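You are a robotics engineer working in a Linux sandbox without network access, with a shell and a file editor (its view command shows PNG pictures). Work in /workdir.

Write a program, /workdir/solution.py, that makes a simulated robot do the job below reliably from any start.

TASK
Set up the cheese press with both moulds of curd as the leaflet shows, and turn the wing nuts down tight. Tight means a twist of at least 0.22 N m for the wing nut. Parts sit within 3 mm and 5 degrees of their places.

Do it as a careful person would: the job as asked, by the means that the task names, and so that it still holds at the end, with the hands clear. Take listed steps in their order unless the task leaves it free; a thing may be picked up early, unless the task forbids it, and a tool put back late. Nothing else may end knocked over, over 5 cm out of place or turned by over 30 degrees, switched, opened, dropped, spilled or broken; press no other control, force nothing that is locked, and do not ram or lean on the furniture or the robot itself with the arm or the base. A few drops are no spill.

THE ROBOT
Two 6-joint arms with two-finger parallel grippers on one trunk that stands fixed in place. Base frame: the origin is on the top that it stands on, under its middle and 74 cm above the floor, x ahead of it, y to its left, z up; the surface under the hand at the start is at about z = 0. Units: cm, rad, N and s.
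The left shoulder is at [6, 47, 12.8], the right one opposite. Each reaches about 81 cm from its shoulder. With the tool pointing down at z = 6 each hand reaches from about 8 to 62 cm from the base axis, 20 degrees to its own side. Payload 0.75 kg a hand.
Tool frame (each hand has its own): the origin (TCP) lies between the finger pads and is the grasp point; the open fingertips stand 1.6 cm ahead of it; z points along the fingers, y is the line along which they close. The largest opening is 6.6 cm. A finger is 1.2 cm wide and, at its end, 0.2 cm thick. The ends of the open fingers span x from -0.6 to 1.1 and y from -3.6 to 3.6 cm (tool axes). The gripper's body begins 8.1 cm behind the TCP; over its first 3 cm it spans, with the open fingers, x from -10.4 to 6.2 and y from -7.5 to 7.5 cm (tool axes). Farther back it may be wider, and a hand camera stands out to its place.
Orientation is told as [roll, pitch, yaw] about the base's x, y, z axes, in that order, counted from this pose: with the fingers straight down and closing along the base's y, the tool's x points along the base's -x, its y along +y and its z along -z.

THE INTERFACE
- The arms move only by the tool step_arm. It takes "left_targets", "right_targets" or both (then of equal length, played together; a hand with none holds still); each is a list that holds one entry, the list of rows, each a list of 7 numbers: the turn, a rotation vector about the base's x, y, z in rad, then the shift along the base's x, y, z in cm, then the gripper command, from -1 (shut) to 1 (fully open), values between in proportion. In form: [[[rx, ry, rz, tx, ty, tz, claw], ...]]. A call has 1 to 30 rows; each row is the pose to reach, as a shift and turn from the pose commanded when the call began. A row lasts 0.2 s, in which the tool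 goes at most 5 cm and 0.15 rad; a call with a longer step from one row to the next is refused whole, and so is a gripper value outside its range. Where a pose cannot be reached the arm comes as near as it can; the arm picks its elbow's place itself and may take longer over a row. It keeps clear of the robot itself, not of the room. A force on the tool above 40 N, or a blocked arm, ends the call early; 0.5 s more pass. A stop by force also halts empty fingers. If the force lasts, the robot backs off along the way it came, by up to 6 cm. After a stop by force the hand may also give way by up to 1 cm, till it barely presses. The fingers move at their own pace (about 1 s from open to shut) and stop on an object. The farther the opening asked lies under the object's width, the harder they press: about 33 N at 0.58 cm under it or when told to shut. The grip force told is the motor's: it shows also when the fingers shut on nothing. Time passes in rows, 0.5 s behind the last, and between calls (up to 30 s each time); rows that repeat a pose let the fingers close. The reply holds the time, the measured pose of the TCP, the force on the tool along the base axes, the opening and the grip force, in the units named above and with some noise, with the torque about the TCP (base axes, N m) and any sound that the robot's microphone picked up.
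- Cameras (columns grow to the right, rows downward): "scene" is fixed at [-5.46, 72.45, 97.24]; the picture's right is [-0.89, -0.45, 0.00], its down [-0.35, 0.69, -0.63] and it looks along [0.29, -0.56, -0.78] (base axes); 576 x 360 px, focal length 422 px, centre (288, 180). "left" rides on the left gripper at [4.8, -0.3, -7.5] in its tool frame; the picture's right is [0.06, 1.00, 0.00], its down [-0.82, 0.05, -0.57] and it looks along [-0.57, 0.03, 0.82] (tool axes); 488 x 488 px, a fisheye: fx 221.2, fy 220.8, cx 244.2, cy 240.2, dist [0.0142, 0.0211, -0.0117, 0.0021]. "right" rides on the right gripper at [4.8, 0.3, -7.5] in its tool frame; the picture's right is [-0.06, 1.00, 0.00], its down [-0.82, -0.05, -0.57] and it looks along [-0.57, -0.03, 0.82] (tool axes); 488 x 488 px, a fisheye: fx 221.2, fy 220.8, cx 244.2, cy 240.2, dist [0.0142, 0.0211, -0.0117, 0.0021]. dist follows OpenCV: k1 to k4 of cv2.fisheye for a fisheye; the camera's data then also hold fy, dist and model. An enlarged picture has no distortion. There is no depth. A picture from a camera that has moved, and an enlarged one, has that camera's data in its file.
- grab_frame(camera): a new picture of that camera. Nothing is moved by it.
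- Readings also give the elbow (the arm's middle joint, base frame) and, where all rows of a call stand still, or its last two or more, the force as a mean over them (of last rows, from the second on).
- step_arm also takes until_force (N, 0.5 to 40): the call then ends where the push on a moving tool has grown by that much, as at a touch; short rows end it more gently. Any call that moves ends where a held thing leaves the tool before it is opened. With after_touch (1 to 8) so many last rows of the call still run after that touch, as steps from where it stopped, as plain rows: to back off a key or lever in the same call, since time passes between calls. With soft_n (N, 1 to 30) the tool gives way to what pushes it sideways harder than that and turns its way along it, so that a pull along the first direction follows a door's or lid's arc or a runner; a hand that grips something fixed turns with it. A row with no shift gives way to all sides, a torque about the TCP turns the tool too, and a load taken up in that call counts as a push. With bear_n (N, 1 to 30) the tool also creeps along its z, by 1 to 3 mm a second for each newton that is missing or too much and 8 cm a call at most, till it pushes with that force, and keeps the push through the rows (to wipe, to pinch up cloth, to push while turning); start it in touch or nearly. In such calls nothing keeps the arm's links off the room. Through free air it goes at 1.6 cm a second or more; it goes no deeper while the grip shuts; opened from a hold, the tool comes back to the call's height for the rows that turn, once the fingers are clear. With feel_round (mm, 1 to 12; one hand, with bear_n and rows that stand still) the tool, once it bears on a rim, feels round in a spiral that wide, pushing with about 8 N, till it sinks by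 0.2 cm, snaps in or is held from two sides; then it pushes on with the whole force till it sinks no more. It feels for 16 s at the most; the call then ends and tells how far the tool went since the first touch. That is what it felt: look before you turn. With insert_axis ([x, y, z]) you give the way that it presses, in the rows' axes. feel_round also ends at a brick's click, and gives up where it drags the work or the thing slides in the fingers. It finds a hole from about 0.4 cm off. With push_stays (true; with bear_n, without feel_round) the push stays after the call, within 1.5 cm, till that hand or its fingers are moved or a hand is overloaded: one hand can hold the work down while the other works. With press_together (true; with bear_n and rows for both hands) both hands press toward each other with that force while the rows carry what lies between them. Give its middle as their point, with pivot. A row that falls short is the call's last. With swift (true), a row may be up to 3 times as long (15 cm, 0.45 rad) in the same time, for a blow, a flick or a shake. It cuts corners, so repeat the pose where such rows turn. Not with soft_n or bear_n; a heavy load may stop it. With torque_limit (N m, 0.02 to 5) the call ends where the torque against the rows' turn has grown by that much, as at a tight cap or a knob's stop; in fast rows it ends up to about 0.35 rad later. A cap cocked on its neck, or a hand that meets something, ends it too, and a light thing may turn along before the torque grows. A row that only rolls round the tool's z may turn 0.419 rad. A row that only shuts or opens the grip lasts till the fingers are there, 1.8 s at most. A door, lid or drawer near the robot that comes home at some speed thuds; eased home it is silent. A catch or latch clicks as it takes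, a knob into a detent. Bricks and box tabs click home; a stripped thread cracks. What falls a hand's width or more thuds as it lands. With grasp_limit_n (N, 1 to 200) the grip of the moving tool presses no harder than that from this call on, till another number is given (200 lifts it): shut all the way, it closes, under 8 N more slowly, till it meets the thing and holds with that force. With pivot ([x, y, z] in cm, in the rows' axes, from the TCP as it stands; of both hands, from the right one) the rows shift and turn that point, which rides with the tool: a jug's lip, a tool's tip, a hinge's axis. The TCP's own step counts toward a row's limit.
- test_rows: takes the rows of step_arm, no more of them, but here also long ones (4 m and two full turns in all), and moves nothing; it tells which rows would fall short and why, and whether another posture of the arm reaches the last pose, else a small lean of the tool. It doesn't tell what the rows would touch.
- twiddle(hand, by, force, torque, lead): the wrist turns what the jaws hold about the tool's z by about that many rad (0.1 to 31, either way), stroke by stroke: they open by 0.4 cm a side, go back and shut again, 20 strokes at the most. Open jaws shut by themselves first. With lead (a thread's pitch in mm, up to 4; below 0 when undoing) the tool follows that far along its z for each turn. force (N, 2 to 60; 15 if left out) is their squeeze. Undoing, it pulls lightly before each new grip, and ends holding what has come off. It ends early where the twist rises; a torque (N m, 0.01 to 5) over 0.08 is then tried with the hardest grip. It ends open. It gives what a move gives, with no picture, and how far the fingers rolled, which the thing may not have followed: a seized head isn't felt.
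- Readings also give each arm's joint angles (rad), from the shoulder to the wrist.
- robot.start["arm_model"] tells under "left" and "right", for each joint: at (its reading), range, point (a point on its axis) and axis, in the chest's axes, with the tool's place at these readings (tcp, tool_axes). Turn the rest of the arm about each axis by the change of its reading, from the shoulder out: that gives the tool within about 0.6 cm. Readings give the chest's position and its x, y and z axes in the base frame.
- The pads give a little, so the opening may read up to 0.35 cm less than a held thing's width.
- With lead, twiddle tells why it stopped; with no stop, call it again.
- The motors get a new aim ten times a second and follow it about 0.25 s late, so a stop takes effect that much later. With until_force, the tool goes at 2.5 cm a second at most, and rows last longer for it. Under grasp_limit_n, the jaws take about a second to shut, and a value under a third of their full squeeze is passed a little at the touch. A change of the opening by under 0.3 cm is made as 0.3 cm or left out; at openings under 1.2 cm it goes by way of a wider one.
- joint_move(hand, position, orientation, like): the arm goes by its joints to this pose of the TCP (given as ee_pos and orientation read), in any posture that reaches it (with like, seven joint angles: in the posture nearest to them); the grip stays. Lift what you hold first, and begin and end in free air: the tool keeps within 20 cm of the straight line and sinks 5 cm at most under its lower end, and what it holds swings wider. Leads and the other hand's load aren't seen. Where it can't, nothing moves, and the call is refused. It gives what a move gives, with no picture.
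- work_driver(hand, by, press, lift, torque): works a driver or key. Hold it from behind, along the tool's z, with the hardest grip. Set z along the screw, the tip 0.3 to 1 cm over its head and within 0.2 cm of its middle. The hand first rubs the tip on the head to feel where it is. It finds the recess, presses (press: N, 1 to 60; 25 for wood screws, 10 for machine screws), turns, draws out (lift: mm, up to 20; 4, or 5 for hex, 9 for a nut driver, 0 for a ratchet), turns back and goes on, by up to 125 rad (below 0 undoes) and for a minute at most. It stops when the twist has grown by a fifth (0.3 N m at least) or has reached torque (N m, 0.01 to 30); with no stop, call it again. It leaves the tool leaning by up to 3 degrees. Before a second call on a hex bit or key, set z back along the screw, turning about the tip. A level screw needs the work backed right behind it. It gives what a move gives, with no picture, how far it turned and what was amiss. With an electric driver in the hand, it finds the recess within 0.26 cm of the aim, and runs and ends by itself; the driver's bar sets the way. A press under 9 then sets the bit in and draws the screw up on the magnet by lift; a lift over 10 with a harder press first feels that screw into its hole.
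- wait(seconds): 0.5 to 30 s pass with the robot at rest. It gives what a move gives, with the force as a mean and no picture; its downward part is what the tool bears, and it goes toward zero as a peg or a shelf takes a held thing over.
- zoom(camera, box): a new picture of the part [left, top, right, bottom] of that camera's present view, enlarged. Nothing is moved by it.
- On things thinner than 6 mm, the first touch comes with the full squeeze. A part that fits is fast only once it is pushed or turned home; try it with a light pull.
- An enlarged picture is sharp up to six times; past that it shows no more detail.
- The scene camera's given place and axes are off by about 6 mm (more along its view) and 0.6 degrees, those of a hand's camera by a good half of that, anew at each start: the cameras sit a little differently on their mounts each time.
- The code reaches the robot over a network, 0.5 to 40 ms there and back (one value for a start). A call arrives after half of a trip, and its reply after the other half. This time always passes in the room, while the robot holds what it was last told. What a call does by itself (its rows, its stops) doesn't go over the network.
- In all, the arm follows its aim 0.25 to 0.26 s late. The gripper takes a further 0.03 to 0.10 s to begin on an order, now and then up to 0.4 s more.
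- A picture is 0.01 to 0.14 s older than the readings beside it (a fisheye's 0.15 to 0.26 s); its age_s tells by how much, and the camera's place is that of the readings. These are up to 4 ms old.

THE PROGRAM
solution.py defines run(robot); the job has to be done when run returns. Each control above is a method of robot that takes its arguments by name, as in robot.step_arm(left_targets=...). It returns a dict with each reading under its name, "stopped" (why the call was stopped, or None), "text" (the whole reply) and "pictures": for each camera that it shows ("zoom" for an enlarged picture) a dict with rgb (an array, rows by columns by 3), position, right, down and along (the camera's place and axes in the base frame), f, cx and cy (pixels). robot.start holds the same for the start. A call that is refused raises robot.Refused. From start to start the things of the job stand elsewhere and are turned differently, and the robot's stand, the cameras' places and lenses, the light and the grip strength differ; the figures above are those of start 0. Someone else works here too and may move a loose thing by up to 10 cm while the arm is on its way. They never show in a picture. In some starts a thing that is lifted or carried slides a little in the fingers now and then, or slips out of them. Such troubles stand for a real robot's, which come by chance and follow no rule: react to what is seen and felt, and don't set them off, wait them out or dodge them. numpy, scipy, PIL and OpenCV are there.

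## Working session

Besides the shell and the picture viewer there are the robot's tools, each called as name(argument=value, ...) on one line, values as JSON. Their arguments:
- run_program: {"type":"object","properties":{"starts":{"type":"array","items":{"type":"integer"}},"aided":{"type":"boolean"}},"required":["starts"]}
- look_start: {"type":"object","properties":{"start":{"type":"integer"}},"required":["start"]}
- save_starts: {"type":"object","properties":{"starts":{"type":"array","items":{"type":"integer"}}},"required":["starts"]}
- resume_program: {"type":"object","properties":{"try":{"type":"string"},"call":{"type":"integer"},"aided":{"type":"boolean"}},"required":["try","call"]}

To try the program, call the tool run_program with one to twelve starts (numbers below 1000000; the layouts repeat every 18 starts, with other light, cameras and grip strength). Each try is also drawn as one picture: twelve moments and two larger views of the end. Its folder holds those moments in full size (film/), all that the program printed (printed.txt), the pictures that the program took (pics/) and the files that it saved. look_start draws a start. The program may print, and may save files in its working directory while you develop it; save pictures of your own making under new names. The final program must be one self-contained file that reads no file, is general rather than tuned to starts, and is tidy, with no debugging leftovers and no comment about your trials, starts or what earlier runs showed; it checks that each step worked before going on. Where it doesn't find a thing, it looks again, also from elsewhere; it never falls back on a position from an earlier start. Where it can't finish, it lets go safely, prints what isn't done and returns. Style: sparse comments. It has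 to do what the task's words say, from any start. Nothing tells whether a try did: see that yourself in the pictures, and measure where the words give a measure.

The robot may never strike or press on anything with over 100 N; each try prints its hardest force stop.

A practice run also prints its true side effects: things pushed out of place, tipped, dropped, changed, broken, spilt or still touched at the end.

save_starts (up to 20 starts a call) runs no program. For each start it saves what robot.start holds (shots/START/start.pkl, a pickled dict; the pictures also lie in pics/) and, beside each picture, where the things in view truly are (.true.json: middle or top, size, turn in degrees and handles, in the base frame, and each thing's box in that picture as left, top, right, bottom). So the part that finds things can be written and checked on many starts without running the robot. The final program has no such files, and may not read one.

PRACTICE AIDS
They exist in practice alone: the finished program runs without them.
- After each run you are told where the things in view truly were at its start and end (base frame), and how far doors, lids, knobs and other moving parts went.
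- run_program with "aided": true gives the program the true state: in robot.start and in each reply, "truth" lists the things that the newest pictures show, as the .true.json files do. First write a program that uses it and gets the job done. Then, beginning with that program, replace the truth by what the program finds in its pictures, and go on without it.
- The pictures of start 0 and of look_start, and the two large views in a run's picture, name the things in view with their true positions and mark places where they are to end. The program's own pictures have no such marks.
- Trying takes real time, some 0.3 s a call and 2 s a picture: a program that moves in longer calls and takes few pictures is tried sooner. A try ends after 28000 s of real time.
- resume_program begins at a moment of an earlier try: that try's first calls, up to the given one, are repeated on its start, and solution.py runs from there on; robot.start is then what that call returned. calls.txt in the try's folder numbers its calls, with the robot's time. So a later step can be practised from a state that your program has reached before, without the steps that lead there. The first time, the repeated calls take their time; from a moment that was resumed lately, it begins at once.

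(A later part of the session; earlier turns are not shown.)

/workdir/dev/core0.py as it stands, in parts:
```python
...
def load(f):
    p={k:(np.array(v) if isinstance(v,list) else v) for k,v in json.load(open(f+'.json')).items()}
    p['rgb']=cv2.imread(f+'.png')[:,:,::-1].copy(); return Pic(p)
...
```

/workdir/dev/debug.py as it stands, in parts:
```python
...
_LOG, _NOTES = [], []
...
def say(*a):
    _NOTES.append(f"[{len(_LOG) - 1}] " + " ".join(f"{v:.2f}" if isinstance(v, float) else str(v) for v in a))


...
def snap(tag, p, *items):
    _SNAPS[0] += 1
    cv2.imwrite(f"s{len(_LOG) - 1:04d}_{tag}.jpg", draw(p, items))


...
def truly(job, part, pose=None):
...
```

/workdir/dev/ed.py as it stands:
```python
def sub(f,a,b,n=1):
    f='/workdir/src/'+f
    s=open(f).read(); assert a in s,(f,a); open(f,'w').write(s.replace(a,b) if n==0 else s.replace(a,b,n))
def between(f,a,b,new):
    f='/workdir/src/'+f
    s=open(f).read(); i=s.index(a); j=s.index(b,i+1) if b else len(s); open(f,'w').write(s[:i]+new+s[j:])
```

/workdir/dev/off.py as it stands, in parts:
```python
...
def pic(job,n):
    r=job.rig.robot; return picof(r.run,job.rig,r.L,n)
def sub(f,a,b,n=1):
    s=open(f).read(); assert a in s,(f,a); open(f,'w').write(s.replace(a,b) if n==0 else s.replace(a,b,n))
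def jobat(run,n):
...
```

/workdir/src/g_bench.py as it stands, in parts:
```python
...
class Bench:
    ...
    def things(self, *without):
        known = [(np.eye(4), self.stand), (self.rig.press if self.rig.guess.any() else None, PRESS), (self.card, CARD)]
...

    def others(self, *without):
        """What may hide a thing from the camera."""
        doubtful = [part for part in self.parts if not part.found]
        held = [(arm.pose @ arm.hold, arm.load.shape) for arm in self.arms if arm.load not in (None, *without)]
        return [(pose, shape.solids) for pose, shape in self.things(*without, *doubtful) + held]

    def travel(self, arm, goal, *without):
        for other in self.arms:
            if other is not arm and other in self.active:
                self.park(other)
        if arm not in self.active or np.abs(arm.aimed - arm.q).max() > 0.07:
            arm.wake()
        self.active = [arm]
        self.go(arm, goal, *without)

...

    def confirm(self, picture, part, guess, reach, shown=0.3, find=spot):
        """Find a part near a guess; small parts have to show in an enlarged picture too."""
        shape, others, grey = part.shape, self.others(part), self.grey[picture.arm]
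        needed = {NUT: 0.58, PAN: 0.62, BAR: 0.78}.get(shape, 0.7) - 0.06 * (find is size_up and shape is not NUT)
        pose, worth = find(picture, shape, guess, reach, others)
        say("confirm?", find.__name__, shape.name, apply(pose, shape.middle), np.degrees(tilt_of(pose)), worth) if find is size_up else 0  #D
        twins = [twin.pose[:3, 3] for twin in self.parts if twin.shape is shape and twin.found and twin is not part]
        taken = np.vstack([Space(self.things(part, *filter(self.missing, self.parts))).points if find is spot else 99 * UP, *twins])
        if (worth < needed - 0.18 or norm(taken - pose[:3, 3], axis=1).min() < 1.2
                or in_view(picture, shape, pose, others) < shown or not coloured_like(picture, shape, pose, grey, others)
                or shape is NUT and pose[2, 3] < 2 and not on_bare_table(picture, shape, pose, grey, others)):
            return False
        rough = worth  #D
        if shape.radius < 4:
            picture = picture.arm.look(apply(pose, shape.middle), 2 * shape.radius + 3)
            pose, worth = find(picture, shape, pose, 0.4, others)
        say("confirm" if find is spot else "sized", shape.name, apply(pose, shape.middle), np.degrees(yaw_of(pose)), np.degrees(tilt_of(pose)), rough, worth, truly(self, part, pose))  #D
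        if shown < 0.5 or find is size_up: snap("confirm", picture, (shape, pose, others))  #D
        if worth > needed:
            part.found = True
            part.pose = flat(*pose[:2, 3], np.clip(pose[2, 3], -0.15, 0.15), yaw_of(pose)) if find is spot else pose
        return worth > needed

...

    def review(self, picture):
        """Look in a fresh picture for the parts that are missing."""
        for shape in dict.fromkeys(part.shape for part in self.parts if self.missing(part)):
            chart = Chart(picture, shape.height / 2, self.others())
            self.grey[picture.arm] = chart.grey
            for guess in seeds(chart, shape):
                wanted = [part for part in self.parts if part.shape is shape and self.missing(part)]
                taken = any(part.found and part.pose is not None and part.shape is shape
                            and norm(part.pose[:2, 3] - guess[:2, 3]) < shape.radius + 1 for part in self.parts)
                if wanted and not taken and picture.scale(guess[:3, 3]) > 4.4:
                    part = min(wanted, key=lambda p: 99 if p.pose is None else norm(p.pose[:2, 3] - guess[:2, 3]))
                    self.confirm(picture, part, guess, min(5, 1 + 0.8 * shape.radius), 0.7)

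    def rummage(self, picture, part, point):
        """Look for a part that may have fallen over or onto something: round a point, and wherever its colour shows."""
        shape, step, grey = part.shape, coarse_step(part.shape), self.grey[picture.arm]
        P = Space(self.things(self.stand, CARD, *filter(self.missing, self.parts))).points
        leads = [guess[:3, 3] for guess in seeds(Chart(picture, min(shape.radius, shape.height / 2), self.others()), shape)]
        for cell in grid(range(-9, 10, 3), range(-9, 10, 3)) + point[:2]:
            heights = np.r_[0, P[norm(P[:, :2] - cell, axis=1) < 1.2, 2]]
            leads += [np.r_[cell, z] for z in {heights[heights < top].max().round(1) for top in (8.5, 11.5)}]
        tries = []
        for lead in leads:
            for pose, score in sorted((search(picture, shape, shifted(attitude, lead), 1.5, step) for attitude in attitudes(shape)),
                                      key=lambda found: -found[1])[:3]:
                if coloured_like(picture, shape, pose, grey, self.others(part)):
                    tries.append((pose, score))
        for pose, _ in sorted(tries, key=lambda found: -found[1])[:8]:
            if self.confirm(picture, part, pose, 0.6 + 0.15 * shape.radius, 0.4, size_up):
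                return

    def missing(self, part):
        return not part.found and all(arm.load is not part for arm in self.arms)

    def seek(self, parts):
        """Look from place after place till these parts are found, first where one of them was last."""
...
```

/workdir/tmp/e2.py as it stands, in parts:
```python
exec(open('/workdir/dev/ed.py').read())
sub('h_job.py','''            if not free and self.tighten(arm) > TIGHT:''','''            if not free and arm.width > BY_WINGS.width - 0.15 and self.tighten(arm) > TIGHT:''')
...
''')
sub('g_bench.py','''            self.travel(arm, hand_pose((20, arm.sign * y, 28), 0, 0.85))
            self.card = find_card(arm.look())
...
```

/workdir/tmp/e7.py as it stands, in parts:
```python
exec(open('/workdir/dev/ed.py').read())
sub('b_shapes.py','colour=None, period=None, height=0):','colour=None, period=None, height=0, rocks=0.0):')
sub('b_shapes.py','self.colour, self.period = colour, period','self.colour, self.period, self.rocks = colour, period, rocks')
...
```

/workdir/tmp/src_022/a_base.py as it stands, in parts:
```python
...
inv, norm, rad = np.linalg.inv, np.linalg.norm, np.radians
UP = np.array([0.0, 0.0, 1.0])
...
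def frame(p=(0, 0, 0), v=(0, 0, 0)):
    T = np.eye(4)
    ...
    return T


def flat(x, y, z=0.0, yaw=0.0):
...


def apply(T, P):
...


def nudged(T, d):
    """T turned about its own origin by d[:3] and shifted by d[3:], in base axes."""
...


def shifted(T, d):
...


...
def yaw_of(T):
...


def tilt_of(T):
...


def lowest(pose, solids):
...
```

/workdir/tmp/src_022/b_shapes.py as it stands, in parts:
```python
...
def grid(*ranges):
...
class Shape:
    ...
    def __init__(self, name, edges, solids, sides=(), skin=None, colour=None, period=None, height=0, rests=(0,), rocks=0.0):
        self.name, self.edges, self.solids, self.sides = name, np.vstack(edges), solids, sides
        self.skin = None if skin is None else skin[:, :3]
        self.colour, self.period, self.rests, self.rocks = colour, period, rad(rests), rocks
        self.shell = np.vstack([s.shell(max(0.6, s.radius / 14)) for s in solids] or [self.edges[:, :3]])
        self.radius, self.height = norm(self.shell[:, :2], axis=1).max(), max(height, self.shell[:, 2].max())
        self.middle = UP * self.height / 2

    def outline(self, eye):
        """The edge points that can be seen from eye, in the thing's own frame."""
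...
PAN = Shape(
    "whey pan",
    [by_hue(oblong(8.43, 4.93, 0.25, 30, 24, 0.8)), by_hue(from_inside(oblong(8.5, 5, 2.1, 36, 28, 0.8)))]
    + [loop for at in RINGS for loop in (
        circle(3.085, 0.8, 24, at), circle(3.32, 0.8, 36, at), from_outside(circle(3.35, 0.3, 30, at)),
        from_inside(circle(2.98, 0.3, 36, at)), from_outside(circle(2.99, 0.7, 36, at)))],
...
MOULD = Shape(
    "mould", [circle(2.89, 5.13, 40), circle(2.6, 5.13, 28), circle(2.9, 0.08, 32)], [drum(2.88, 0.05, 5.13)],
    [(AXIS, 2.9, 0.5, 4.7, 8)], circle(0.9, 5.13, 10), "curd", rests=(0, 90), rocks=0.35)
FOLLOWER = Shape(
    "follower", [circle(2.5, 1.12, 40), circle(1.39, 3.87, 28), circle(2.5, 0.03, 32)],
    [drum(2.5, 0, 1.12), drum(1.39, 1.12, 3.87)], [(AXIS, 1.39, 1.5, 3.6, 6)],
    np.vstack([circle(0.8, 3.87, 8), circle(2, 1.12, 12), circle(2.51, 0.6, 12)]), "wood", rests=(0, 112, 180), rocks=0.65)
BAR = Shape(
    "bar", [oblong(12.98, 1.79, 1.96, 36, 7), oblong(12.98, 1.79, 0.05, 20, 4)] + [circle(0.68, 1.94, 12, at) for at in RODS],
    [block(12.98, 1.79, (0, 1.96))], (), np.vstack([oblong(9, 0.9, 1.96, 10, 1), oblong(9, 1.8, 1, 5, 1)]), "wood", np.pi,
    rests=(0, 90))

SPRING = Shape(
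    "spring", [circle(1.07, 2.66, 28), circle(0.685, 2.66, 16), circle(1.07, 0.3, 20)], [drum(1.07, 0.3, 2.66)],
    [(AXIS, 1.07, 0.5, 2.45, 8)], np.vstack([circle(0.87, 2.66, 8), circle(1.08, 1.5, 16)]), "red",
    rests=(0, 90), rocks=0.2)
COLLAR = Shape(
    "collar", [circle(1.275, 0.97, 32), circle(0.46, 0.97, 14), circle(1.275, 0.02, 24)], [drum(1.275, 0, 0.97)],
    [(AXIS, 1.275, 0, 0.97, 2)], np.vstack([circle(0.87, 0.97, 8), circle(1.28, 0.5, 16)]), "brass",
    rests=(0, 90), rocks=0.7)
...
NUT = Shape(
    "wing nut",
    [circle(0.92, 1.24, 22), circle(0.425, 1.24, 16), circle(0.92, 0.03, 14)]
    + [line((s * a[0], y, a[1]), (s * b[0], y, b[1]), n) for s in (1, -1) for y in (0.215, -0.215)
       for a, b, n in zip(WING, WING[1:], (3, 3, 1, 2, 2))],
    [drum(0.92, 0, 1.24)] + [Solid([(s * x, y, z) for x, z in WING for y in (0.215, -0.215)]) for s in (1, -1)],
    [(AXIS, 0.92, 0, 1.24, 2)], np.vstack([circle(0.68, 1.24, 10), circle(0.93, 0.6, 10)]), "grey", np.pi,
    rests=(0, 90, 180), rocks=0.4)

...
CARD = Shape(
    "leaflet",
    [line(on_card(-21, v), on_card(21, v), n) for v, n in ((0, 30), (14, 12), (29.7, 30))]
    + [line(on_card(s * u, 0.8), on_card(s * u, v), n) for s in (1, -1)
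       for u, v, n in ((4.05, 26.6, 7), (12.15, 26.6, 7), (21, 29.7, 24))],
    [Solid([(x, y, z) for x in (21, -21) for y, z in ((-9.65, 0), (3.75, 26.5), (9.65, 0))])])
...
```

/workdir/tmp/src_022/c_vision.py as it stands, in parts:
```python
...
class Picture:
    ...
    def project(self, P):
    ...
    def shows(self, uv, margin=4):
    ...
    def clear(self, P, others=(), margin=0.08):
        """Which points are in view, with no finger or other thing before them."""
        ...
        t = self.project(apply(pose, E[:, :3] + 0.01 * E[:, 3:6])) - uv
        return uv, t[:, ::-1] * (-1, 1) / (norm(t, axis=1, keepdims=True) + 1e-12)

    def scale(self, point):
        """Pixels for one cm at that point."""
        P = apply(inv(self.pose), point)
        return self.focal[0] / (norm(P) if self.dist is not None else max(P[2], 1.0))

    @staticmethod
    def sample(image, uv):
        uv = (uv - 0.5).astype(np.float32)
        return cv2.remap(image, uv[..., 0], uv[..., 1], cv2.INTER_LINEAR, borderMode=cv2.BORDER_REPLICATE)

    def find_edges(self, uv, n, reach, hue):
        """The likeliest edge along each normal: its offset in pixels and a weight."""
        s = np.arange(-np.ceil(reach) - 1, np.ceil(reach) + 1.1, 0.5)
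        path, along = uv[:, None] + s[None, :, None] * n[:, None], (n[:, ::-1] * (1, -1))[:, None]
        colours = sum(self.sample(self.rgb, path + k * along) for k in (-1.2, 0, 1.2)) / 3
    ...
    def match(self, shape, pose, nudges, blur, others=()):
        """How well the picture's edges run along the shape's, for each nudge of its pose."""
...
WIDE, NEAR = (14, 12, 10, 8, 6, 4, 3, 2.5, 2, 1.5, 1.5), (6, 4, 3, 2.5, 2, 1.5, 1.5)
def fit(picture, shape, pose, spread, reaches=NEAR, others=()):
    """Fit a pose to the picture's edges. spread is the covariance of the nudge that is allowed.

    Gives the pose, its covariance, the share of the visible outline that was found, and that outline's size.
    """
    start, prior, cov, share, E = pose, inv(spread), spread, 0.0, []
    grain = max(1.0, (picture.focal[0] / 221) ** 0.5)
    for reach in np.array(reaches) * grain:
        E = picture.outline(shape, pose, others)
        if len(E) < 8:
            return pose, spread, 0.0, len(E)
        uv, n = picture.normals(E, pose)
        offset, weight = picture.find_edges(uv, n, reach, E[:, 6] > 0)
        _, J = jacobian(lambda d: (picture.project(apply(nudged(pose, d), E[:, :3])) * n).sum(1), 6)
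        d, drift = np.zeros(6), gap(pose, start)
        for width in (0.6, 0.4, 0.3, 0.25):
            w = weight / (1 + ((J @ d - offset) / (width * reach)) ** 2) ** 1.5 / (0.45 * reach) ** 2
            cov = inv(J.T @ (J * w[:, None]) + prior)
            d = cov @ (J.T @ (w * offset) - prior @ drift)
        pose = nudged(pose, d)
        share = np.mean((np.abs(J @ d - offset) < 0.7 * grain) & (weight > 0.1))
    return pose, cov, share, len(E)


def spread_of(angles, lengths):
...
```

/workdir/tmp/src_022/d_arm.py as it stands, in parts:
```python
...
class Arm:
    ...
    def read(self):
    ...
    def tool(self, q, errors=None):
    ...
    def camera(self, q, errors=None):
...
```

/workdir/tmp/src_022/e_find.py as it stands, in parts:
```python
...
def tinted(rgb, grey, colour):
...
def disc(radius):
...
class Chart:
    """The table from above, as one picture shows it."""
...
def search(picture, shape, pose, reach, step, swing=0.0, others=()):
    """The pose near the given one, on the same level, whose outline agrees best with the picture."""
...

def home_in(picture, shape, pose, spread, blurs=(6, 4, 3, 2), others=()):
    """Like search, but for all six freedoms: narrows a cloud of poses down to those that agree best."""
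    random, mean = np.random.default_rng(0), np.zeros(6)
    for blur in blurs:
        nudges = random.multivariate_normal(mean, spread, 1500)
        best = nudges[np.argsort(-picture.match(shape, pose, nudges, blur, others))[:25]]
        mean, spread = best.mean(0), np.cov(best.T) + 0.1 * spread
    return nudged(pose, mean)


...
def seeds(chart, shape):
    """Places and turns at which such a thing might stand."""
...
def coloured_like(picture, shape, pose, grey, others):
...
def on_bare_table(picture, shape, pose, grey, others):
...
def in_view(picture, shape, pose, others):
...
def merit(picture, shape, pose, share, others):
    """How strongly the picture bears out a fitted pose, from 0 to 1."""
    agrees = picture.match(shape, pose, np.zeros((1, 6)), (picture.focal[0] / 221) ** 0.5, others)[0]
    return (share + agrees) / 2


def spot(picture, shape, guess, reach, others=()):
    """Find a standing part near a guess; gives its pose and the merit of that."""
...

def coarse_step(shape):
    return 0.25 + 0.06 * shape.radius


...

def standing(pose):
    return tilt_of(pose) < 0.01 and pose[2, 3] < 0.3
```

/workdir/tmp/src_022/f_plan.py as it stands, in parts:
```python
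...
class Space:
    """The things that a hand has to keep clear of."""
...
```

```bash
cd /workdir && cat > tmp/e3.py <<'E'
exec(open('/workdir/dev/ed.py').read())
sub('b_shapes.py','''    rests=(0, 90, 180), rocks=0.4)''','''    rests=(0, 90, 120), rocks=0.4)''')
sub('b_shapes.py','''    rests=(0, 90))

SPRING''','''    rests=(0, 90), rocks=0.87)

SPRING''')
sub('b_shapes.py','''        self.middle = UP * self.height / 2
''','''        self.middle = UP * self.height / 2
        self.vivid, self.rough = colour in ("red", "wood", "blue"), 0.07 * (colour == "red")
''')
sub('c_vision.py','''    grain = max(1.0, (picture.focal[0] / 221) ** 0.5)
    for reach in np.array(reaches) * grain:
''','''    grain = picture.grain(shape, pose)
    for reach in np.maximum(np.array(reaches) * picture.grain(), 1.5 * grain):
''')
sub('c_vision.py','''    @staticmethod
    def sample(''','''    def grain(self, shape=None, pose=None):
        """How many pixels an edge may stray from its model."""
        return max(1.0, (self.focal[0] / 221) ** 0.5, shape.rough * self.scale(pose[:3, 3]) if shape else 0)

    @staticmethod
    def sample(''')
sub('e_find.py','''np.zeros((1, 6)), (picture.focal[0] / 221) ** 0.5, others)[0]''','''np.zeros((1, 6)), picture.grain(shape, pose), others)[0]''')
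sub('e_find.py','''def home_in(picture, shape, pose, spread, blurs=(6, 4, 3, 2), others=()):''','''def home_in(picture, shape, pose, spread, blurs=(6, 4, 3, 2), others=(), patch=None):''')
sub('e_find.py','''        nudges = random.multivariate_normal(mean, spread, 1500)
        best = nudges[np.argsort(-picture.match(shape, pose, nudges, blur, others))[:25]]
''','''        nudges = random.multivariate_normal(mean, spread, 600 if patch else 1500)
        scores = picture.match(shape, pose, nudges, blur, others)
        if patch and shape.vivid:
            scores += [2 * patch.overlap(nudged(pose, d)) for d in nudges]
        best = nudges[np.argsort(-scores)[:25]]
''')
between('e_find.py','def coarse_step(','def standing(','''class Patch:
    """The picture round a part, seen head on, and where it shows the part's colour that no known thing accounts for."""
    SIZE = 96

    def __init__(self, picture, shape, middle, grey, things):
        ray, size = middle - picture.pose[:3, 3], norm(shape.shell - shape.middle, axis=1).max()
        view = frame(picture.pose[:3, 3], np.pi * (ray / norm(ray) - UP) / norm(ray / norm(ray) - UP)) @ frame(v=(np.pi, 0, 0))
        self.shape, self.back, self.zoom = shape, inv(view), self.SIZE * norm(ray) / (3.4 * size)
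        steps = (np.arange(self.SIZE) + 0.5 - self.SIZE / 2) / self.zoom
        P = apply(view, grid(steps, steps, [1]) * norm(ray))
        rgb = picture.sample(picture.rgb, picture.project(P).reshape(self.SIZE, -1, 2))
        coloured = tinted(rgb, grey, shape.colour) | (not shape.vivid) & tinted(rgb, grey, "grey")
        self.coloured = cv2.morphologyEx(coloured.astype(np.uint8), cv2.MORPH_CLOSE, disc(3 if shape.rough else 1)) > 0
        alike = np.zeros_like(coloured)
        for pose, thing in sorted(things, key=lambda known: known[0][2, 3]):
            alike[self.cover(pose, thing)] = thing.colour == shape.colour and (shape.vivid or thing is shape)
        alike = cv2.dilate(alike.astype(np.uint8), disc(2)) > 0
        self.counts = picture.clear(P, [(pose, thing.solids) for pose, thing in things]).reshape(alike.shape)
        self.counts &= ~(alike & self.coloured)
        self.spill = self.coloured & self.counts & shape.vivid

    def cover(self, pose, shape):
        mask = np.zeros((self.SIZE,) * 2, np.uint8)
        for solid in shape.solids:
            P = apply(self.back @ pose, solid.corners)
            uv = P[:, 1::-1] / P[:, 2:].clip(1) * self.zoom + self.SIZE / 2 - 0.5
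            cv2.fillConvexPoly(mask, cv2.convexHull((4 * uv).astype(np.int32)), 1, shift=2)
        return mask > 0

    def overlap(self, pose):
        """How well the part in that pose covers its colour, from 0 to 1."""
        inside = self.cover(pose, self.shape)
        seen, count = inside & self.counts, np.count_nonzero
        return count(seen & self.coloured) / max(count(seen | self.spill), 0.5 * count(inside), 1)


def attitudes(shape):
    """The poses in which a part can lie on the table with its middle over the origin."""
    for tilt in shape.rests:
        pose = frame(v=(tilt, 0, 0)) @ frame(-shape.middle)
        span = (np.pi if shape in (BAR, SPRING, COLLAR) else 2 * np.pi) if 1 < tilt < 3 else shape.period or 0.01
        for yaw in np.arange(0, span, min(0.3, 0.09 + 0.4 / shape.radius)):
            yield flat(0, 0, -lowest(pose, shape.solids), yaw) @ pose


def likely_poses(picture, patch, place, reach, others):
    """The ways in which a part may lie near a place, with a score for each, the best first."""
    shape = patch.shape
    step = min(0.25 + 0.06 * shape.radius, reach / 3)
    found = [search(picture, shape, shifted(attitude, place), reach, step, others=others) for attitude in attitudes(shape)]
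    return sorted(((pose, score + patch.overlap(pose)) for pose, score in found), key=lambda entry: -entry[1])


def size_up(picture, patch, guess, reach, others, level):
    """Like spot, for a part that may have fallen over; unless level, it may lie askew on something."""
    shape, about_middle = patch.shape, np.eye(6)
    middle, eye = apply(guess, shape.middle), picture.pose[:3, 3]
    about_middle[3:, :3] = np.cross(np.eye(3), middle - guess[:3, 3])
    angles, depth = ((4 if shape is NUT else 1.5,) * 2 + (8,), 0.25) if level else (14, 2 * reach)
    spread = about_middle @ spread_of(angles, (reach / 2, reach / 2, depth)) @ about_middle.T
    blurs = np.array((0.5, 0.35, 0.25, 0.18, 0.12)) * min(reach, 0.4 * shape.radius) * picture.scale(middle)
    rough = home_in(picture, shape, guess, spread, blurs, others, patch)
    pose, _, share, _ = fit(picture, shape, rough, spread / 2, NEAR, others)
    pose = rough if shape.rough else pose
    worth, overlap = merit(picture, shape, pose, share, others), patch.overlap(pose)
    worth = (worth + overlap) / 2 if shape.vivid else min(worth, overlap + 0.4 * (shape is not MOULD))
    ray = apply(pose, shape.middle) - eye
    if level or lowest(pose, shape.solids) < 0.04 * norm(ray):
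        if tilt_of(pose) < 0.25 / shape.radius ** 0.5:
            pose = flat(*apply(pose, shape.middle), yaw_of(pose)) @ frame(-shape.middle)
        pose = shifted(pose, -ray * lowest(pose, shape.solids) / ray[2])
    return pose, worth


''')
between('g_bench.py','    def confirm(','    def review(','''    def plausible(self, picture, part, pose, shown):
        shape, others, grey = part.shape, self.others(part), self.grey[picture.arm]
        return (in_view(picture, shape, pose, others) > shown and coloured_like(picture, shape, pose, grey, others)
                and (shape is not NUT or pose[2, 3] > 2.3 or on_bare_table(picture, shape, pose, grey, others)))

    def confirm(self, picture, part, guess, reach, shown=0.3):
        """Find a standing part near a guess; small parts have to show in an enlarged picture too."""
        shape, others = part.shape, self.others(part)
        needed = {NUT: 0.58, PAN: 0.62, BAR: 0.78}.get(shape, 0.7)
        pose, worth = spot(picture, shape, guess, reach, others)
        taken = Space(self.known(part)).points
        if worth < needed - 0.18 or norm(taken - pose[:3, 3], axis=1).min() < 1.2 or not self.plausible(picture, part, pose, shown):
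            return False
        rough = worth  #D
        if shape.radius < 4:
            picture = picture.arm.look(apply(pose, shape.middle), 2 * shape.radius + 3)
            pose, worth = spot(picture, shape, pose, 0.4, others)
        say("confirm", shape.name, apply(pose, shape.middle), np.degrees(yaw_of(pose)), rough, worth, truly(self, part, pose))  #D
        if shown < 0.5: snap("confirm", picture, (shape, pose, others))  #D
        if worth > needed:
            part.pose, part.found = flat(*pose[:2, 3], np.clip(pose[2, 3], -0.15, 0.15), yaw_of(pose)), True
        return worth > needed

    def patch(self, picture, part, middle):
        return Patch(picture, part.shape, middle, self.grey[picture.arm], self.known(part))

    def examine(self, arm, part, guess, anew):
        """Make out in a close picture how a fallen part lies."""
        shape, others, middle = part.shape, self.others(part), apply(guess, part.shape.middle)
        picture = arm.look(middle, 2 * shape.radius + 4) if shape.radius < 4 else arm.look()
        patch, guesses, reach = self.patch(picture, part, middle), [guess], 0.6 + 0.1 * shape.radius
        if anew:
            place = np.r_[middle[:2], max(0, lowest(guess, shape.solids))]
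            guesses += [pose for pose, _ in likely_poses(picture, patch, place, reach, others)[:4]]
        near = norm(Space(self.known(part)).points[:, :2] - middle[:2], axis=1).min() < shape.radius
        ways = [True] * (lowest(guess, shape.solids) < 1) + [False] * bool(near) or [False]
        found = [(*size_up(picture, patch, pose, reach, others, level), 0.06 * (not level)) for pose in guesses for level in ways]
        pose, worth, doubt = max(found, key=lambda entry: entry[1] - entry[2])
        say("sized", shape.name, apply(pose, shape.middle), np.degrees(yaw_of(pose)), np.degrees(tilt_of(pose)), worth, doubt, patch.overlap(pose), truly(self, part, pose))  #D
        snap("sized", picture, (shape, pose, others))  #D
        if worth - doubt > 0.6 and self.plausible(picture, part, pose, 0.3):
            part.pose, part.found = pose, True

    def recheck(self, picture, part):
        """See from close by that a part is still there, else look round for it."""
        self.grey.setdefault(picture.arm, Chart(picture, 0, self.others()).grey)
        part.found = False
        if standing(part.pose):
            self.confirm(picture, part, part.pose, 1.2)
        else:
            self.examine(picture.arm, part, part.pose, False)
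        self.review(picture)

''')
between('g_bench.py','    def rummage(','    def missing(','''    def rummage(self, picture, part, point):
        """Look for a part that may have fallen over or onto something: round a point, and wherever its colour shows."""
        shape, others, tries = part.shape, self.others(part), []
        P = Space(self.known(part, self.stand, CARD)).points
        leads = [guess[:3, 3] for guess in seeds(Chart(picture, min(shape.radius, shape.height / 2), others), shape)]
        for cell in grid(range(-9, 10, 3), range(-9, 10, 3)) + point[:2]:
            heights = np.r_[0, P[norm(P[:, :2] - cell, axis=1) < 1.2, 2]]
            leads += [np.r_[cell, z] for z in {heights[heights < top].max().round(1) for top in (8.5, 11.5)}]
        for lead in leads:
            patch = self.patch(picture, part, lead + shape.middle)
            if patch.spill.mean() > 0.01 or not shape.vivid:
                tries += [(pose, score - 0.1 * (lead[2] > 1)) for pose, score in likely_poses(picture, patch, lead, 1.5, others)[:3]
                          if self.plausible(picture, part, pose, 0.4)]
        done = []
        for pose, score in sorted(tries, key=lambda entry: -entry[1]):
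            middle = apply(pose, shape.middle)
            if not part.found and len(done) < 4 and score > 0.8 and all(norm(middle - other) > 1.5 for other in done):
                say("lead", middle, np.degrees(tilt_of(pose)), score)  #D
                done.append(middle)
                self.examine(picture.arm, part, pose, True)

''')
between('g_bench.py','    def others(','    def travel(','''    def known(self, *without):
        return self.things(*without, *(part for part in self.parts if not part.found))

    def others(self, *without):
        """What may hide a thing from the camera."""
        held = [(arm.pose @ arm.hold, arm.load.shape) for arm in self.arms if arm.load not in (None, *without)]
        return [(pose, shape.solids) for pose, shape in self.known(*without) + held]

''')
E
python tmp/e3.py; cat > dev/t23.py <<'E'
exec(open('/workdir/dev/off.py').read())
import time
os.chdir('/workdir/tmp/r')
def wide_as_zoom(job,n):
    """use the recorded zoom that is nearest to the asked point, else an enlargement of the wide picture"""
    p=job.pic(n); zs=[]
    for e in job.L[n+1:]:
        if e[1]!='zoom': break
        zs.append(job.pic(e[0]))
    def look(at=None,span=None):
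        if at is None: return p
        ok=[z for z in zs if z.shows(z.project(at),130)]
        if ok: return min(ok,key=lambda z:norm(z.project(at)-244))
        return p
    p.arm.look=look
    return p
cases={'spring':('023_start144',371,SPRING,371,425),'nut':('023_start146',805,NUT,805,860),'fol':('023_start147',368,FOLLOWER,368,410),'mould':('023_start148',201,MOULD,201,270),'bar':('023_start145',362,BAR,362,370),'nut2':('021_start137',548,NUT,549,565)}
for name in sys.argv[1:]:
    run,n0,shape,a,b=cases[name]
    job=jobat(run,n0)
    part=[p for p in job.parts if p.shape is shape and not p.found][0]; last=part.pose
    for e in job.L[a:b]:
        if e[1]!='grab_frame': continue
        p=wide_as_zoom(job,e[0]); part.found=False; part.pose=last
        job.grey[p.arm]=Chart(p,0,job.others()).grey
        _NOTES.clear(); _LOG[:]=job.L[:e[0]+1]; t=time.time()
        ray=p.pose[:3,2]; point=p.tool[:2,3]-4*(-p.tool[:2,0])
        job.rummage(p,part,point)
        print('==',name,e[0],p.pose[:3,3],part.found,round(time.time()-t,1)); print('\n'.join(_NOTES))
E
(python dev/t23.py spring bar fol > tmp/o1.txt 2>&1 &  python dev/t23.py nut mould > tmp/o2.txt 2>&1; wait); cat tmp/o1.txt tmp/o2.txt | cut -c1-150
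```

```text
Traceback (most recent call last):
  File "/workdir/dev/t23.py", line 28, in <module>
    job.rummage(p,part,point)
    ~~~~~~~~~~~^^^^^^^^^^^^^^
  File "<string>", line 1440, in rummage
  File "<string>", line 1390, in examine
TypeError: can't multiply sequence by non-int of type 'numpy.bool'
Traceback (most recent call last):
  File "/workdir/dev/t23.py", line 28, in <module>
    job.rummage(p,part,point)
    ~~~~~~~~~~~^^^^^^^^^^^^^^
  File "<string>", line 1440, in rummage
  File "<string>", line 1390, in examine
TypeError: can't multiply sequence by non-int of type 'numpy.bool'
```

```bash
cd /workdir && cat > tmp/e4.py <<'E'
exec(open('/workdir/dev/ed.py').read())
sub('g_bench.py','''        ways = [True] * (lowest(guess, shape.solids) < 1) + [False] * bool(near) or [False]
''','''        ways = (False,) if lowest(guess, shape.solids) > 1 else (True, False) if near else (True,)
''')
E
python tmp/e4.py; (python dev/t23.py spring bar fol > tmp/o1.txt 2>&1 &  python dev/t23.py nut mould > tmp/o2.txt 2>&1; wait); cat tmp/o1.txt tmp/o2.txt | cut -c1-150
```

```text
== spring 374 [ 32.01 -19.68  31.59] True 3.4
[374] lead [ 21.07 -17.45   1.07] 90.00 1.30
[374] sized spring [ 21.07 -17.5    1.08] 37.48 89.41 0.73 0.00 0.75 true [20.5, -17.8, 1.1] y38 t90
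== spring 377 [ 14.1  -10.66  31.54] True 3.7
[377] lead [ 20.85 -17.54   1.07] 90.00 1.39
[377] sized spring [ 20.95 -17.48   1.12] 37.23 92.39 0.80 0.00 0.81 true [20.5, -17.8, 1.1] y38 t90
== spring 380 [ 20.26 -20.6   31.54] True 3.5
[380] lead [ 20.86 -17.79   1.07] 90.00 1.22
[380] sized spring [ 21.03 -17.57   1.13] 33.22 86.74 0.71 0.00 0.73 true [20.5, -17.8, 1.1] y38 t90
== spring 383 [ 25.82 -11.03  29.19] True 4.0
[383] lead [ 21.17 -17.24   1.07] 90.00 1.30
[383] sized spring [ 21.03 -17.38   1.2 ] 32.14 96.17 0.71 0.00 0.87 true [20.5, -17.8, 1.1] y38 t90
== spring 389 [ 21.8  -19.29  14.48] True 3.2
[389] lead [ 21.03 -17.71   1.07] 90.00 1.36
[389] sized spring [ 21.09 -17.59   1.16] 35.60 84.53 0.77 0.00 0.87 true [20.5, -17.8, 1.1] y38 t90
== spring 394 [ 21.33 -18.67  29.  ] True 3.3
[394] lead [ 20.74 -17.6    1.07] 90.00 1.24
[394] sized spring [ 20.99 -17.5    1.19] 36.25 82.95 0.73 0.00 0.86 true [20.5, -17.8, 1.1] y38 t90
== spring 404 [ 15.72 -18.83  29.46] True 3.5
[404] lead [ 20.82 -17.52   1.07] 90.00 1.31
[404] sized spring [ 20.94 -17.48   1.2 ] 36.87 95.87 0.76 0.00 0.88 true [20.5, -17.8, 1.1] y38 t90
== spring 413 [ 27.73 -18.56  29.31] True 4.1
[413] lead [ 21.26 -17.57   1.07] 90.00 1.25
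[413] sized spring [ 21.   -17.48   1.14] 38.80 85.87 0.77 0.00 0.87 true [20.5, -17.8, 1.1] y38 t90
== spring 418 [ 21.22 -18.95  15.07] True 3.6
[418] lead [ 21.15 -17.61   1.07] 90.00 1.22
[418] sized spring [ 20.99 -17.59   1.21] 35.47 81.63 0.75 0.00 0.88 true [20.5, -17.8, 1.1] y38 t90
== spring 424 [ 19.99 -18.81  29.36] True 3.8
[424] lead [ 21.01 -17.73   1.07] 90.00 1.27
[424] sized spring [ 21.02 -17.52   1.11] 31.25 87.65 0.71 0.00 0.82 true [20.5, -17.8, 1.1] y38 t90
== bar 367 [12.12  6.48 28.65] True 16.4
[367] lead [15.01  6.43  1.79] 90.00 1.38
[367] sized bar [15.17  6.55  2.02] 93.73 86.42 0.90 0.00 0.82 true [15.0, 6.1, 1.8] y-87 t90
== bar 369 [13.63  5.83 28.62] True 16.2
[369] lead [15.06  7.31  1.79] 90.00 1.36
[369] sized bar [15.37  6.59  2.03] 93.39 87.57 0.93 0.00 0.84 true [15.0, 6.1, 1.8] y-87 t90
== fol 371 [24.26  1.61 29.9 ] True 6.8
[371] lead [27.33  0.46  5.91] 112.00 1.03
[371] sized follower [27.87  0.17  2.04] 152.28 113.43 0.69 0.06 0.91 true [27.8, 0.6, 4.9] y159 t81
== fol 373 [18.94  2.75 29.83] True 6.3
[373] lead [27.99  0.46  5.83] 0.00 1.12
[373] sized follower [28.44  0.18  2.18] 143.45 105.59 0.68 0.06 0.94 true [27.8, 0.6, 4.9] y159 t81
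== fol 375 [30.87  4.32 29.78] False 7.3
[375] lead [27.51  0.03  4.33] 180.00 1.35
[375] sized follower [27.47  0.39  5.46] -10.89 173.96 0.75 0.06 0.85 true [27.8, 0.6, 4.9] y159 t81
== fol 381 [21.62  0.2  20.74] True 6.9
[381] lead [27.33  0.46  5.83] 0.00 1.09
[381] sized follower [27.34  0.58  5.18] 152.76 81.50 0.85 0.06 0.93 true [27.8, 0.6, 4.9] y159 t81
== fol 384 [22.58  0.76 28.62] True 7.6
[384] lead [28.15  0.23  5.83] 0.00 0.97
[384] sized follower [27.4   0.63  5.28] 150.83 81.14 0.79 0.06 0.93 true [27.8, 0.6, 4.9] y159 t81
== fol 392 [30.    3.56 20.45] True 7.2
[392] lead [27.83  0.49  5.83] 180.00 1.23
[392] sized follower [27.69 -0.09  5.26] 10.86 153.94 0.73 0.06 0.85 true [27.8, 0.6, 4.9] y159 t81
== fol 396 [23.68  3.93 29.31] True 7.1
[396] lead [27.46  0.32  4.41] 112.00 1.21
[396] sized follower [27.55  0.28  4.39] 134.16 109.95 0.70 0.06 0.94 true [27.8, 0.6, 4.9] y159 t81
== fol 399 [17.97  4.7  29.42] True 6.7
[399] lead [27.85  0.29  4.41] 112.00 1.17
[399] sized follower [26.92  0.67  5.95] 148.45 88.45 0.82 0.06 0.90 true [27.8, 0.6, 4.9] y159 t81
== fol 403 [29.16  3.46 21.97] True 7.7
[403] lead [27.29  0.26  4.33] 180.00 1.34
[403] sized follower [27.51 -0.38  5.22] 10.14 133.93 0.73 0.06 0.86 true [27.8, 0.6, 4.9] y159 t81
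== fol 407 [23.92  4.06 29.8 ] True 7.4
[407] lead [27.33  0.35  4.41] 112.00 1.18
[407] sized follower [27.48  0.39  4.55] 150.80 85.37 0.81 0.06 0.94 true [27.8, 0.6, 4.9] y159 t81
== nut 808 [14.62 -3.3  28.48] True 20.3
[808] lead [18.3  -4.8   0.92] 90.00 1.44
[808] sized wing nut [18.47 -4.93  0.81] 62.45 119.45 0.75 0.00 0.92 true [17.7, -4.9, 0.8] y-118 t119
== nut 818 [  8.83 -10.52  29.71] True 20.9
[818] lead [ 4.2  -2.35  0.92] 90.00 1.45
[818] sized wing nut [ 4.24 -1.79  4.69] -128.14 74.03 0.67 0.06 0.27 true [17.7, -4.9, 0.8] y-118 t119
== nut 820 [22.22 -4.51 29.11] True 19.1
[820] lead [18.65 -4.99  0.8 ] 120.00 1.42
[820] sized wing nut [18.63 -5.03  0.83] 64.09 116.73 0.71 0.00 0.99 true [17.7, -4.9, 0.8] y-118 t119
== nut 826 [ 9.6  -5.75 33.93] True 22.5
[826] lead [ 4.85 -1.17  1.23] 0.00 1.57
[826] sized wing nut [ 4.64 -0.5   1.1 ] -96.06 80.87 0.67 0.00 1.00 true [17.7, -4.9, 0.8] y-118 t119
[826] lead [55.31 -4.21  1.23] 0.00 1.55
[826] sized wing nut [54.66 -3.68  1.61] 179.21 87.75 0.73 0.06 1.00 true [30.0, -10.8, 16.5] y107 t0
== nut 834 [ 8.84  5.59 34.76] False 24.6
[834] lead [5.61 0.32 0.92] 90.00 1.60
[834] sized wing nut [ 5.33 -0.4   1.05] -85.86 83.39 0.56 0.00 1.00 true [17.7, -4.9, 0.8] y-118 t119
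[834] lead [ 5.23 -1.54  0.92] 90.00 1.59
[834] sized wing nut [ 4.46 -1.32  1.02] -97.77 84.94 0.58 0.00 0.91 true [17.7, -4.9, 0.8] y-118 t119
[834] lead [18.46 -5.    0.8 ] 120.00 1.47
[834] sized wing nut [18.34 -4.85  0.85] 60.98 113.14 0.57 0.00 1.00 true [17.7, -4.9, 0.8] y-118 t119
[834] lead [4.09 2.56 0.92] 90.00 1.45
[834] sized wing nut [3.94 1.38 2.63] -53.54 82.13 0.65 0.06 0.25 true [17.7, -4.9, 0.8] y-118 t119
== nut 839 [  9.57 -10.43  28.75] True 22.4
[839] lead [ 4.47 -1.63  0.92] 90.00 1.58
[839] sized wing nut [ 4.99 -1.78  3.06] -115.94 73.77 0.68 0.06 1.00 true [17.7, -4.9, 0.8] y-118 t119
== nut 842 [ 14.4  -24.01  34.15] True 23.8
[842] lead [ 15.55 -52.16   0.8 ] 120.00 1.42
[842] sized wing nut [ 15.52 -52.8    0.9 ] -136.02 122.24 0.50 0.00 1.00 true [30.0, -10.8, 16.5] y107 t0
[842] lead [55.03 -3.59  1.23] 0.00 1.40
[842] sized wing nut [54.44 -3.06  1.41] 16.62 13.67 0.69 0.00 0.36 true [30.0, -10.8, 16.5] y107 t0
== nut 850 [29.49 -8.11 33.77] True 28.7
[850] lead [28.54 -0.24  8.22] 90.00 1.63
[850] sized wing nut [29.08  1.73  9.32] 89.94 98.08 0.59 0.06 0.85 true [30.0, -10.8, 16.5] y107 t0
[850] lead [28.54  2.42  8.22] 90.00 1.55
[850] sized wing nut [27.82  3.13  7.99] 95.93 91.16 0.63 0.06 0.71 true [17.7, -4.9, 0.8] y-118 t119
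[850] lead [28.54 -5.86  8.92] 90.00 1.49
[850] sized wing nut [27.9  -4.58 10.76] 88.87 94.14 0.60 0.06 0.69 true [30.0, -10.8, 16.5] y107 t0
[850] lead [18.44 -4.82  0.8 ] 120.00 1.47
[850] sized wing nut [18.66 -4.94  0.88] 63.40 107.75 0.70 0.00 1.00 true [17.7, -4.9, 0.8] y-118 t119
== nut 858 [28.94  7.79 34.52] False 31.7
[858] lead [28.63  5.91  8.8 ] 120.00 1.55
[858] sized wing nut [29.24  3.85  9.55] 100.70 89.07 0.68 0.06 0.79 true [30.0, -10.8, 16.5] y107 t0
[858] lead [31.29 15.29  1.23] 0.00 1.54
[858] sized wing nut [31.76 14.77  1.4 ] 3.47 13.04 0.21 0.00 0.41 true [17.7, -4.9, 0.8] y-118 t119
[858] lead [19.56 -4.98  0.92] 90.00 1.40
[858] sized wing nut [18.69 -4.9   0.95] 61.96 116.79 0.59 0.00 1.00 true [17.7, -4.9, 0.8] y-118 t119
[858] lead [28.63  3.29  8.92] 90.00 1.37
[858] sized wing nut [29.18  3.77  7.12] 98.73 82.57 0.91 0.06 0.76 true [17.7, -4.9, 0.8] y-118 t119
== mould 204 [30.87  5.68 29.92] True 17.9
[204] lead [34.91 -4.63  2.88] 90.00 1.54
[204] sized mould [35.28 -3.93  3.06] -91.10 94.28 0.54 0.00 1.00 true [25.0, -1.0, 4.8] y23 t0
[204] lead [34.49  4.37  2.88] 90.00 1.52
[204] sized mould [34.65  4.    2.99] -90.10 92.44 0.58 0.00 1.00 true [25.0, -1.0, 4.8] y23 t0
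[204] lead [34.49 -1.63  2.88] 90.00 1.52
[204] sized mould [35.24 -0.57  3.06] -92.54 94.14 0.58 0.00 1.00 true [25.0, -1.0, 4.8] y23 t0
[204] lead [34.49  1.33  2.88] 90.00 1.44
[204] sized mould [34.34  2.83  9.4 ] -91.63 92.55 0.67 0.06 1.00 true [25.0, -1.0, 4.8] y23 t0
== mould 208 [28.01  4.14 27.41] True 13.6
[208] lead [34.65 -4.18  2.88] 90.00 1.51
[208] sized mould [34.74 -3.13  3.26] -85.64 99.73 0.72 0.06 1.00 true [25.0, -1.0, 4.8] y23 t0
== mould 251 [21.92 15.84 29.56] False 16.8
[251] lead [31.05 31.15  2.52] 0.00 1.33
[251] sized mould [29.97 31.48  3.4 ] 1.69 21.74 0.29 0.06 0.91 true [53.8, 11.5, 3.2] y23 t89
[251] lead [32.32 33.27  2.88] 90.00 1.23
[251] sized mould [31.63 31.89  3.81] -65.50 43.42 0.30 0.06 0.92 true [53.8, 11.5, 3.2] y23 t89
[251] lead [15.67  5.63  2.88] 90.00 1.20
[251] sized mould [16.2   4.15  7.2 ] 88.65 98.15 0.64 0.06 1.00 true [25.0, -1.0, 4.8] y23 t0
[251] lead [16.09  8.59  2.88] 90.00 1.18
[251] sized mould [16.2   7.28  7.41] 95.81 98.32 0.46 0.06 1.00 true [25.0, -1.0, 4.8] y23 t0
== mould 255 [20.64 16.97 21.7 ] True 14.7
[255] lead [15.81  3.54  2.88] 90.00 1.33
[255] sized mould [16.16  3.51  7.43] 86.13 97.57 0.63 0.06 1.00 true [25.0, -1.0, 4.8] y23 t0
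[255] lead [15.81  5.27  2.88] 90.00 1.28
[255] sized mould [16.02  5.07  6.42] 87.48 97.56 0.65 0.06 1.00 true [25.0, -1.0, 4.8] y23 t0
[255] lead [15.81  7.85  2.88] 90.00 1.24
[255] sized mould [16.55  6.88 10.43] 91.67 97.59 0.67 0.06 1.00 true [25.0, -1.0, 4.8] y23 t0
== mould 258 [21.41  4.31 29.43] False 18.1
[258] lead [26.3   9.47  2.88] 90.00 1.36
[258] sized mould [26.35  9.79  5.9 ] 0.94 97.07 0.59 0.06 1.00 true [25.0, -1.0, 4.8] y23 t0
[258] lead [22.88  9.9   2.88] 90.00 1.36
[258] sized mould [22.82 10.02  3.14] 1.05 96.21 0.48 0.00 1.00 true [25.0, -1.0, 4.8] y23 t0
[258] lead [32.56 32.75  2.88] 90.00 1.35
[258] sized mould [32.47 32.93  2.89] -30.08 89.63 0.38 0.00 0.93 true [53.8, 11.5, 3.2] y23 t89
[258] lead [28.03  9.9   2.88] 90.00 1.33
[258] sized mould [27.67 10.13  3.13] -0.42 96.00 0.51 0.00 1.00 true [25.0, -1.0, 4.8] y23 t0
== mould 262 [24.21  3.64 27.03] False 18.3
[262] lead [30.    9.91  2.88] 90.00 1.34
[262] sized mould [29.67  9.64  3.  ] -1.61 93.02 0.40 0.00 0.98 true [25.0, -1.0, 4.8] y23 t0
[262] lead [16.27 -1.63  2.88] 90.00 1.34
[262] sized mould [17.63 -1.68  3.13] 89.98 95.98 0.47 0.00 1.00 true [25.0, -1.0, 4.8] y23 t0
[262] lead [16.27 -4.21  2.88] 90.00 1.32
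[262] sized mould [17.71 -5.06  4.46] 91.07 99.90 0.51 0.06 1.00 true [25.0, -1.0, 4.8] y23 t0
[262] lead [ 30.21 -27.61   2.88] 90.00 1.28
[262] sized mould [ 29.1  -27.59   2.89] -85.62 89.85 0.58 0.00 0.95 true [25.0, -1.0, 4.8] y23 t0
== mould 264 [22.32 -0.11 29.42] False 17.3
[264] lead [33.03 32.71  2.88] 90.00 1.35
[264] sized mould [32.45 33.11  3.  ] -20.77 92.85 0.36 0.00 0.96 true [53.8, 11.5, 3.2] y23 t89
[264] lead [25.08  9.33  2.88] 90.00 1.31
[264] sized mould [24.79  9.61  5.14] -6.53 105.96 0.52 0.06 1.00 true [25.0, -1.0, 4.8] y23 t0
[264] lead [21.65  9.33  2.88] 90.00 1.29
[264] sized mould [21.13  9.98  3.46] 5.14 106.05 0.56 0.06 1.00 true [25.0, -1.0, 4.8] y23 t0
[264] lead [15.61  4.64  2.88] 90.00 1.27
[264] sized mould [15.83  3.5   4.56] 96.63 98.81 0.56 0.06 1.00 true [25.0, -1.0, 4.8] y23 t0
== mould 266 [16.47  0.55 29.2 ] True 13.8
[266] lead [15.26 -7.34  2.88] 90.00 1.51
[266] sized mould [15.28 -6.9   3.01] 89.58 87.01 0.61 0.00 1.00 true [25.0, -1.0, 4.8] y23 t0
```

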